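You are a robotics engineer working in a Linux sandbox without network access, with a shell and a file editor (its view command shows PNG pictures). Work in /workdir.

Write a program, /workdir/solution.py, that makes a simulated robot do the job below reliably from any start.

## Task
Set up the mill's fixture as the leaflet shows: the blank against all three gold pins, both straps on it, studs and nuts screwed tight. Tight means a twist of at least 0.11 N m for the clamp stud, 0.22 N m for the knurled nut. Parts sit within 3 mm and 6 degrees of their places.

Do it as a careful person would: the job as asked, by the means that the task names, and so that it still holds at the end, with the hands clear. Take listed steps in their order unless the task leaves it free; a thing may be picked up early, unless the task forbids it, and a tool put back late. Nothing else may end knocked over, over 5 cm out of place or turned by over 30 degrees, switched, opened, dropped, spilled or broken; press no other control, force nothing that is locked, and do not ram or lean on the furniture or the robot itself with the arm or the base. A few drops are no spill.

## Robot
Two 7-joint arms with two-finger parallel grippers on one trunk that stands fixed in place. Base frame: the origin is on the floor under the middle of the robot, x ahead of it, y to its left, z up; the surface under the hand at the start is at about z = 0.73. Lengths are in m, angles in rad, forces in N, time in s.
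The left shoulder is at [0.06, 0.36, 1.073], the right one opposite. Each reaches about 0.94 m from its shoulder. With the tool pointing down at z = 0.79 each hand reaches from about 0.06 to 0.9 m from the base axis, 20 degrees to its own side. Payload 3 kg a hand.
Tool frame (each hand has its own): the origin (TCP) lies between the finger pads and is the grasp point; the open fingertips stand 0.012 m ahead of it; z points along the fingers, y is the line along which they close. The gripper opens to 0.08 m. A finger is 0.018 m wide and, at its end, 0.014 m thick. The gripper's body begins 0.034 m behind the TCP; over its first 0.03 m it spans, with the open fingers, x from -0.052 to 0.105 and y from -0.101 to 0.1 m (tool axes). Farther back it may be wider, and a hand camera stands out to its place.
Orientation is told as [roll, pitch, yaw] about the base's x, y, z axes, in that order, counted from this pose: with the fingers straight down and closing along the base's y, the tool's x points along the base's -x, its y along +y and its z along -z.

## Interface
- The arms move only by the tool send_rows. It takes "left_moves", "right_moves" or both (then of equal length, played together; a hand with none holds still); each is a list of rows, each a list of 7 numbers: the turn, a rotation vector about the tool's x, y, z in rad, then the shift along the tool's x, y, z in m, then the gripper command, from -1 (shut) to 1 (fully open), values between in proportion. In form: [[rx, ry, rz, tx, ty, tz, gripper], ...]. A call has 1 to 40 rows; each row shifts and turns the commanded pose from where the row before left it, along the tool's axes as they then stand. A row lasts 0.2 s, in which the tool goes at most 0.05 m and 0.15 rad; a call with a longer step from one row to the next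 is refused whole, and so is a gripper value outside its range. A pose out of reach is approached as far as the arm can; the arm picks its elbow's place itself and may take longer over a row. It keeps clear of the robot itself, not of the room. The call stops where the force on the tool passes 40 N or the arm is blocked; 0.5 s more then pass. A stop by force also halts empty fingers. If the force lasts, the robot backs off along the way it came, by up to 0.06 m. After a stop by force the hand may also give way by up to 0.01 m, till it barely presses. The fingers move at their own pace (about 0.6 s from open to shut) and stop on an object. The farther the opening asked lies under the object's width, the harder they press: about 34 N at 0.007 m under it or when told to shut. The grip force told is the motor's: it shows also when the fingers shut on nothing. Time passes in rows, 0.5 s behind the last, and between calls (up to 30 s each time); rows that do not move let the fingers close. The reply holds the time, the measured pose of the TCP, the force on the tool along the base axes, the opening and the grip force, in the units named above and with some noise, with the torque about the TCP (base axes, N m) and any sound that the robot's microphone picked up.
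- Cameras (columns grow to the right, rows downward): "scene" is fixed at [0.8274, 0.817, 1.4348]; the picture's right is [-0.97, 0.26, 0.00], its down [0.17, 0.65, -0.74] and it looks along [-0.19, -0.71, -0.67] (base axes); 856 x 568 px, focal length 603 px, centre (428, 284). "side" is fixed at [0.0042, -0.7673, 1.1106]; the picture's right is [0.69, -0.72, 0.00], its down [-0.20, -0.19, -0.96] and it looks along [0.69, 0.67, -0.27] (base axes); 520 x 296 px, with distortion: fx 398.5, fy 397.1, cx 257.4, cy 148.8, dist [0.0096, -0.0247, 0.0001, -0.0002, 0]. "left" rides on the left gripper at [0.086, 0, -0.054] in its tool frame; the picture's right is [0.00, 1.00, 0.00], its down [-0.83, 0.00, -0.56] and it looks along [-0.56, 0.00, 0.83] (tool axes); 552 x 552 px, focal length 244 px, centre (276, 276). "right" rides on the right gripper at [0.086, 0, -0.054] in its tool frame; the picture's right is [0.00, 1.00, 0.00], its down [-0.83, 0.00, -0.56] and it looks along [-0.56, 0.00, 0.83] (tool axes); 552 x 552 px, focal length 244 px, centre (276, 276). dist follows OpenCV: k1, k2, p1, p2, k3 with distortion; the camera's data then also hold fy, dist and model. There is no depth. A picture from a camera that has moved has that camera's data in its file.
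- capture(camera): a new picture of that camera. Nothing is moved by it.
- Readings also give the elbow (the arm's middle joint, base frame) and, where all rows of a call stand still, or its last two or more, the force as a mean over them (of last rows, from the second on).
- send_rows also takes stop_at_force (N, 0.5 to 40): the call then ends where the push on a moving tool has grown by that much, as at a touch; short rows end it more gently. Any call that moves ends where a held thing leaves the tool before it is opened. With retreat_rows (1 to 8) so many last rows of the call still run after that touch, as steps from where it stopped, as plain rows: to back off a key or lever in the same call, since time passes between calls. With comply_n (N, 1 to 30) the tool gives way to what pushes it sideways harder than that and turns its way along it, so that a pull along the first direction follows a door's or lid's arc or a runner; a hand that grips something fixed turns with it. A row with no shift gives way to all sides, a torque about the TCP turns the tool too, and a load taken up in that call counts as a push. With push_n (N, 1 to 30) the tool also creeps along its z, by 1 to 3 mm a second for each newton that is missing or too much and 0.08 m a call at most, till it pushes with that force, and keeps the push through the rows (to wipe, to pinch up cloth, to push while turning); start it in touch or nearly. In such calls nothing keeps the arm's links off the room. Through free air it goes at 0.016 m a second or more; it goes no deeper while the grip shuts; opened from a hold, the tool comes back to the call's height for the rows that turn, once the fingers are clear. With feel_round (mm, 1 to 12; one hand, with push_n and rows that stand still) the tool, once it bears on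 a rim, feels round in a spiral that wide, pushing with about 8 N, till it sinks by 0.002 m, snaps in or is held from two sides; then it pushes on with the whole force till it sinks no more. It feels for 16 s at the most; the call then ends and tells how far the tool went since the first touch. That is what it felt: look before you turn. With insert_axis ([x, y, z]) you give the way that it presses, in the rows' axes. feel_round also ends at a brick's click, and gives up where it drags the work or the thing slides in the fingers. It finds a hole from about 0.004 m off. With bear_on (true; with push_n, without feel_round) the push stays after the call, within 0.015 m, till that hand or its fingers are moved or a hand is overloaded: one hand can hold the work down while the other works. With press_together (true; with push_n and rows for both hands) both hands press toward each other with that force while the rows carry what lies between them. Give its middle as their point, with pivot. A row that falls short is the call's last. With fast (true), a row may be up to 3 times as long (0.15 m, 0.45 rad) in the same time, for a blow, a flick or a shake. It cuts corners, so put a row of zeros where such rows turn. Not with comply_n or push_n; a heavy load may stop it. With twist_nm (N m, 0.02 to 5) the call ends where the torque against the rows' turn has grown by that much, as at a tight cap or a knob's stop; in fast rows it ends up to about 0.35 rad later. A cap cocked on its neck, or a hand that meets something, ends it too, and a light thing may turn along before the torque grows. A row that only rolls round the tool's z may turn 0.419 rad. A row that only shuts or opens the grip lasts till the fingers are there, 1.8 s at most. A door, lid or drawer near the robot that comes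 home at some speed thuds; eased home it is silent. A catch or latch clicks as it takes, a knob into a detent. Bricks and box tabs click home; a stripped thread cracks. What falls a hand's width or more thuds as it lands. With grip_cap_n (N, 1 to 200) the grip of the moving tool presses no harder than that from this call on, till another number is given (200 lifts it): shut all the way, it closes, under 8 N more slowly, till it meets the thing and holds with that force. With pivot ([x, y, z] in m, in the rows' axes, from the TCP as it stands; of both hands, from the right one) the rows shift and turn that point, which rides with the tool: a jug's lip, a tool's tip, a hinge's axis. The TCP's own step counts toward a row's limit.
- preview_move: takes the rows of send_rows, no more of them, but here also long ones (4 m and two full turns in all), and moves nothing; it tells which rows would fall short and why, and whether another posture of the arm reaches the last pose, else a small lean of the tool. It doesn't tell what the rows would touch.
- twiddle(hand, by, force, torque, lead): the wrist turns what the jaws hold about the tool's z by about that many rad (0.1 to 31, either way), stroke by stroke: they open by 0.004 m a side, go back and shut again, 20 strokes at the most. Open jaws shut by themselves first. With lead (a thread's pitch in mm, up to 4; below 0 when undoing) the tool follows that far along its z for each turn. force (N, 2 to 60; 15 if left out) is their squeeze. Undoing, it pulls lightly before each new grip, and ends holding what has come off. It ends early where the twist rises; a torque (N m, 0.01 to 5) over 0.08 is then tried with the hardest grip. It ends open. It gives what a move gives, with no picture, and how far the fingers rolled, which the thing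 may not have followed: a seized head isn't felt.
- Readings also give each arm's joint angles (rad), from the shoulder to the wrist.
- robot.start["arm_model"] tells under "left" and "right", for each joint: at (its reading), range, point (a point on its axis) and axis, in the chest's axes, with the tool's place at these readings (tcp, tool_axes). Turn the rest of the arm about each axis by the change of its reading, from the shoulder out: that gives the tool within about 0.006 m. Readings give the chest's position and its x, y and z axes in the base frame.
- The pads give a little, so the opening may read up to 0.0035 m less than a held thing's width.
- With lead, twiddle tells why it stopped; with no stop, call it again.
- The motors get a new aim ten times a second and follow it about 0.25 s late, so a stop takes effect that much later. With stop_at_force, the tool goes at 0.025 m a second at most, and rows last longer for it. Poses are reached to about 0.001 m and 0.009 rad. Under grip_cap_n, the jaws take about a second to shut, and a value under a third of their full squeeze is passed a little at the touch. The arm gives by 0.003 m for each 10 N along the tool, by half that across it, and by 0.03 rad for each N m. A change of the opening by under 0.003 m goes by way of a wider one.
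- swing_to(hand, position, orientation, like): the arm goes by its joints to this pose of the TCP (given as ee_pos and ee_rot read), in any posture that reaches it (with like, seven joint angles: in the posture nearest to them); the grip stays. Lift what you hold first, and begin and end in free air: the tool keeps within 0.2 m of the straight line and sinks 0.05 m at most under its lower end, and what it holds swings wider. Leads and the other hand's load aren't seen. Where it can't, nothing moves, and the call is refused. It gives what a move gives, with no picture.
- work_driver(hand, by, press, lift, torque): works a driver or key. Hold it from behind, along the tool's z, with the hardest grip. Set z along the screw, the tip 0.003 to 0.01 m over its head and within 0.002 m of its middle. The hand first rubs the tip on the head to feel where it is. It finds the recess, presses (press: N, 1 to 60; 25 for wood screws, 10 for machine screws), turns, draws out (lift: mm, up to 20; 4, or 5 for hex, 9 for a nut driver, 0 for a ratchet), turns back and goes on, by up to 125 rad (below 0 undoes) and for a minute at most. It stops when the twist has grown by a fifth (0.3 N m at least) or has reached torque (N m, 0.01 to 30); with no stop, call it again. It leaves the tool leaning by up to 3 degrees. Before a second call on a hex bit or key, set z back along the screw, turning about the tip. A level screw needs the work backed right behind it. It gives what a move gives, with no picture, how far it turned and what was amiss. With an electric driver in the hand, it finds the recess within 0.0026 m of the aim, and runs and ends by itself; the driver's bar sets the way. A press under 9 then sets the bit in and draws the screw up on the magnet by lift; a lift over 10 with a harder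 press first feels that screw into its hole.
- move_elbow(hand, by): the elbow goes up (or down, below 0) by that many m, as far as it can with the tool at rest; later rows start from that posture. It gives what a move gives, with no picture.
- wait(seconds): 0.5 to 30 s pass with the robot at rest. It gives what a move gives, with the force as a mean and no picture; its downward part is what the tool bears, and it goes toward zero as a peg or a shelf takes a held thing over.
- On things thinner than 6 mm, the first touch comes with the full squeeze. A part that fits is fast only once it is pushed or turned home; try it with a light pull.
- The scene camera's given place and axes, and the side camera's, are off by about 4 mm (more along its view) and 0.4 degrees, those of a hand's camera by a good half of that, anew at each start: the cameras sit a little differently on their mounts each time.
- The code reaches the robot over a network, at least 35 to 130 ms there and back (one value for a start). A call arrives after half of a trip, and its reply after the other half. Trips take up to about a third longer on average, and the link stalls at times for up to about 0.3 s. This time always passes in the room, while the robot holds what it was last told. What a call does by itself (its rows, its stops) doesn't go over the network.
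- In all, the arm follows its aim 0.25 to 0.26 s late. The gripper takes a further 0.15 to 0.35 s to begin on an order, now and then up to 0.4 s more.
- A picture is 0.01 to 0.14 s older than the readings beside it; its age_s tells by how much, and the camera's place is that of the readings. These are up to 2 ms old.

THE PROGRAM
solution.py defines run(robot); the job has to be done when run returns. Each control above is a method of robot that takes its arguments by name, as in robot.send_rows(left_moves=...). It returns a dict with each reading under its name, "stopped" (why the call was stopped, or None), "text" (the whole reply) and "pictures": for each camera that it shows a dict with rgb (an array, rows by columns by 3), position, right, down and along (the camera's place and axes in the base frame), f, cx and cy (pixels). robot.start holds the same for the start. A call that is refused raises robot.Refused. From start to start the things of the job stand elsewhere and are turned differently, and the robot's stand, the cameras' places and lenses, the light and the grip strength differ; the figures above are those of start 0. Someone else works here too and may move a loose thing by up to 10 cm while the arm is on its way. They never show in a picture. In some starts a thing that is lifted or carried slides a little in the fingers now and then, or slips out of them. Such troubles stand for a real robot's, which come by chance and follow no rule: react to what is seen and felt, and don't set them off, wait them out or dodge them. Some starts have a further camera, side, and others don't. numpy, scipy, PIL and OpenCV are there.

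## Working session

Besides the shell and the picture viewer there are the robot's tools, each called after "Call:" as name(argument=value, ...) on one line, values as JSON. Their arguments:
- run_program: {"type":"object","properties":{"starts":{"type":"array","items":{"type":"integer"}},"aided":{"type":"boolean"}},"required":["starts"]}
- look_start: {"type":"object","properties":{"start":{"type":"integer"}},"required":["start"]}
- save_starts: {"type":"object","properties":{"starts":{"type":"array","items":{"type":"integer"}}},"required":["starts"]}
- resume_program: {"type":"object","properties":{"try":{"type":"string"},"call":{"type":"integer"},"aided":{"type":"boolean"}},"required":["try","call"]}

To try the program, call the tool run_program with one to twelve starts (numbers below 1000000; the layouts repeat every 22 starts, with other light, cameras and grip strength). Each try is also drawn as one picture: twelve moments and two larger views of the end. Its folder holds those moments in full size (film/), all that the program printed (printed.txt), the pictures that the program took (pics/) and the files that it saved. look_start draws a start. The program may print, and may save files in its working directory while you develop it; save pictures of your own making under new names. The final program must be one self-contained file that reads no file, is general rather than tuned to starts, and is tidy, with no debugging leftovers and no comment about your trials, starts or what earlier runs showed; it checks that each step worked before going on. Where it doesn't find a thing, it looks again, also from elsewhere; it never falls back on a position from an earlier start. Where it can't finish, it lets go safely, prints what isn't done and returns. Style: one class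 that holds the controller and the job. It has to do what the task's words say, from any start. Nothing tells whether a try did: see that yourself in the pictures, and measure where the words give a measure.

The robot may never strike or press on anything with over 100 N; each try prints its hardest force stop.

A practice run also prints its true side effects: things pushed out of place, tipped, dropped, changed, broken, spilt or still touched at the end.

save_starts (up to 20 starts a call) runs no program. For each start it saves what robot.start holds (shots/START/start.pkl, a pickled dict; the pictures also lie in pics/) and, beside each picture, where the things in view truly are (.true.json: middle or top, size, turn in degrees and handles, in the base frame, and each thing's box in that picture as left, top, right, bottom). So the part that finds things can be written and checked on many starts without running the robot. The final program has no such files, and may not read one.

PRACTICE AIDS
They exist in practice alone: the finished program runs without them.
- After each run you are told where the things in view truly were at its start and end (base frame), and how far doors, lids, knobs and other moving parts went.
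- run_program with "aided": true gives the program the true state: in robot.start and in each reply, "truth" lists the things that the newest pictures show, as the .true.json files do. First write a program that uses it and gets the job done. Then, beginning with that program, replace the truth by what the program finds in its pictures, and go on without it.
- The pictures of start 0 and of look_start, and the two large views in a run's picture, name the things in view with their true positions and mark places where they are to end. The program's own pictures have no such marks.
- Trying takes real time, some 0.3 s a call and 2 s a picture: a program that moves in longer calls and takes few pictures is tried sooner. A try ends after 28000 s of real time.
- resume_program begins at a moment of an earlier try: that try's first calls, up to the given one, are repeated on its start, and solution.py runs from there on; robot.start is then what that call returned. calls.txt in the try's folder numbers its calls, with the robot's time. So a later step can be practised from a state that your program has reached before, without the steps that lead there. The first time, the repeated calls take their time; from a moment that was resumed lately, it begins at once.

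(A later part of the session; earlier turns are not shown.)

```bash
cd /workdir; grep -n -A4 "^SCREWS" solution.py; for s in 142 143 144 145 146 147 148 149 150 151 152 330; do echo "$s twiddles: $(grep -c twiddle runs/034_start$s/calls.txt)"; done; cat runs/034_start*/printed.txt | sort | uniq -c | sort -rn; grep -h -i "torque\|twist" runs/033_start26/log.txt | cut -c1-260 | head -14; tail -45 solution.py
```

```text
196:SCREWS = {"stud": Record(clutch=16, width=20, knurl=50.5 * MM, torques=(0.2, 0.2, 0.17, 0.15)),
197-          "nut": Record(clutch=10, width=34, knurl=18 * MM, torques=(0.34, 0.34, 0.3, 0.27))}
198-LEAD, STROKE = 1.5 * MM, 5.7
199-PIN_PLAY = (0.55 * MM, 0.8 * MM)
200-
142 twiddles: 4
143 twiddles: 4
144 twiddles: 4
145 twiddles: 4
146 twiddles: 4
147 twiddles: 4
148 twiddles: 4
149 twiddles: 4
150 twiddles: 4
151 twiddles: 4
152 twiddles: 4
330 twiddles: 4
     12 The fixture is set up.
      3 A button could not be taken; looking again.
      3 A block was lost from the fingers.
      3 A blank has shifted in the fingers.
      2 A post was lost from the fingers.
      2 A nut could not be taken; looking again.
      1 A washer was lost from the fingers.
      1 A strap could not be taken; looking again.
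      1 A post could not be taken; looking again.
      1 A pin has shifted in the fingers.
      1 A nut was set down for a new grip.
      1 A nut has shifted in the fingers.
      1 A block was set down for a new grip.
      1 A block has shifted in the fingers.
      1 A blank was set down for a new grip.
      1 A ball was set down for a new grip.
      1 A ball has shifted in the fingers.
  96  203.4   331   30    .. send_rows {'twist_nm': 0.09} | stopped in row 12 (left hand): the torque grew by the amount asked; the commanded pose is now the measured one
  96  206.2   331   30 stroke 0.8 pos [663.8  72.4 849.3] q7 -1.74 F [-1.6, -2.1, 1.2] T [-0.01, 0.02, -0.03] w 9.6 grip 18.20 stopped in row 12 (left hand): the torque grew by the amount asked; the commanded pose is now the measured one
 102  214.1   353   30    .. twiddle {'hand': 'left', 'by': 6, 'force': 30, 'torque': 0.2, 'lead': 1.5} | fingers rolled: 0.716 strokes: 2 stopped: the twist at the wrist rose to the torque asked for
 148  323.9   471   31    .. send_rows {'twist_nm': 0.09} | stopped in row 13 (left hand): the torque grew by the amount asked; the commanded pose is now the measured one
 148  327.3   471   31 stroke 1.2 pos [ 663.1 -112.4  850.1] q7 -2.45 F [0.6, 0.4, -0.3] T [0.04, -0.02, -0.07] w 9.5 grip 15.80 stopped in row 13 (left hand): the torque grew by the amount asked; the commanded pose is now the measured one
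 154  335.1   506   31    .. twiddle {'hand': 'left', 'by': 6, 'force': 30, 'torque': 0.2, 'lead': 1.5} | fingers rolled: 5.463 strokes: 4 stopped: the twist at the wrist rose to the torque asked for
 798 1707.8  1891  114    .. send_rows {'twist_nm': 0.09} | stopped in row 12 (right hand): the torque grew by the amount asked; the commanded pose is now the measured one
 798 1711.1  1891  114 stroke -0.2 pos [666.4  73.4 867.9] q7 0.41 F [0.4, 0.3, 0.1] T [-0.11, -0.02, 0.06] w 32.6 grip 10.90 stopped in row 12 (right hand): the torque grew by the amount asked; the commanded pose is now the measured one
 804 1718.7  1940  114    .. twiddle {'hand': 'right', 'by': 6, 'force': 30, 'torque': 0.34, 'lead': 1.5} | fingers rolled: 0.75 strokes: 2 stopped: the twist at the wrist rose to the torque asked for
 857 1853.3  2102  117    .. send_rows {'twist_nm': 0.09} | stopped in row 12 (right hand): the torque grew by the amount asked; the commanded pose is now the measured one
 857 1856.7  2102  117 stroke -0.0 pos [ 667.3 -113.7  867.9] q7 0.69 F [0.1, -0.4, 0.0] T [-0.09, -0.04, 0.02] w 32.6 grip 11.00 stopped in row 12 (right hand): the torque grew by the amount asked; the commanded pose is now the measured one
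 863 1864.3  2152  117    .. twiddle {'hand': 'right', 'by': 6, 'force': 30, 'torque': 0.34, 'lead': 1.5} | fingers rolled: 0.82 strokes: 2 stopped: the twist at the wrist rose to the torque asked for
        goals = [self.goal(*step) for step in STEPS if step[0] == name]
        free = [goal for goal in goals
                if not any(part.goal and np.array_equal(part.goal.poses, goal.poses) for part in self.parts)]
        moves = [move for part in loose if (move := self.plan(part, free))]
        if moves:
            self.carry_out(max(moves, key=lambda move: move.risk))
        elif not loose[0].inspected:
            self.find(loose[0], middle_of(loose[0]))
        else:
            self.drag_clear(loose[0])

    def assemble(self):
        """Follows the leaflet step by step, and goes back to a step that turns out not to have held."""
        tries = {name: 8 + 6 * shape.count for name, shape in KINDS.items()}
        while True:
            if self.due() in REVIEWS:
                self.review(REVIEWS[self.due()])
            name = self.due()
            if name is None:
                return
            if tries[name] == 0:
                raise RuntimeError(f"a {name} does not go into its place")
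            tries[name] -= 1
            self.advance(name)

    def work(self):
        try:
            self.get_bearings()
            self.fetch_remote_parts()
            self.assemble()
            print("The fixture is set up.")
        except (RuntimeError, ValueError, cv2.error, self.robot.Refused) as trouble:
            loose = ", ".join(part.name for part in self.loose()) or "nothing"
            print(f"Not finished: {trouble}. Still loose: {loose}.")
        with contextlib.suppress(self.robot.Refused):
            if self.carrying:
                self.set_down(self.carrying)
            if self.active:
                self.park(self.active)


def run(robot):
    cv2.setNumThreads(1)
    job = FixtureJob(robot)
    job.work()
```

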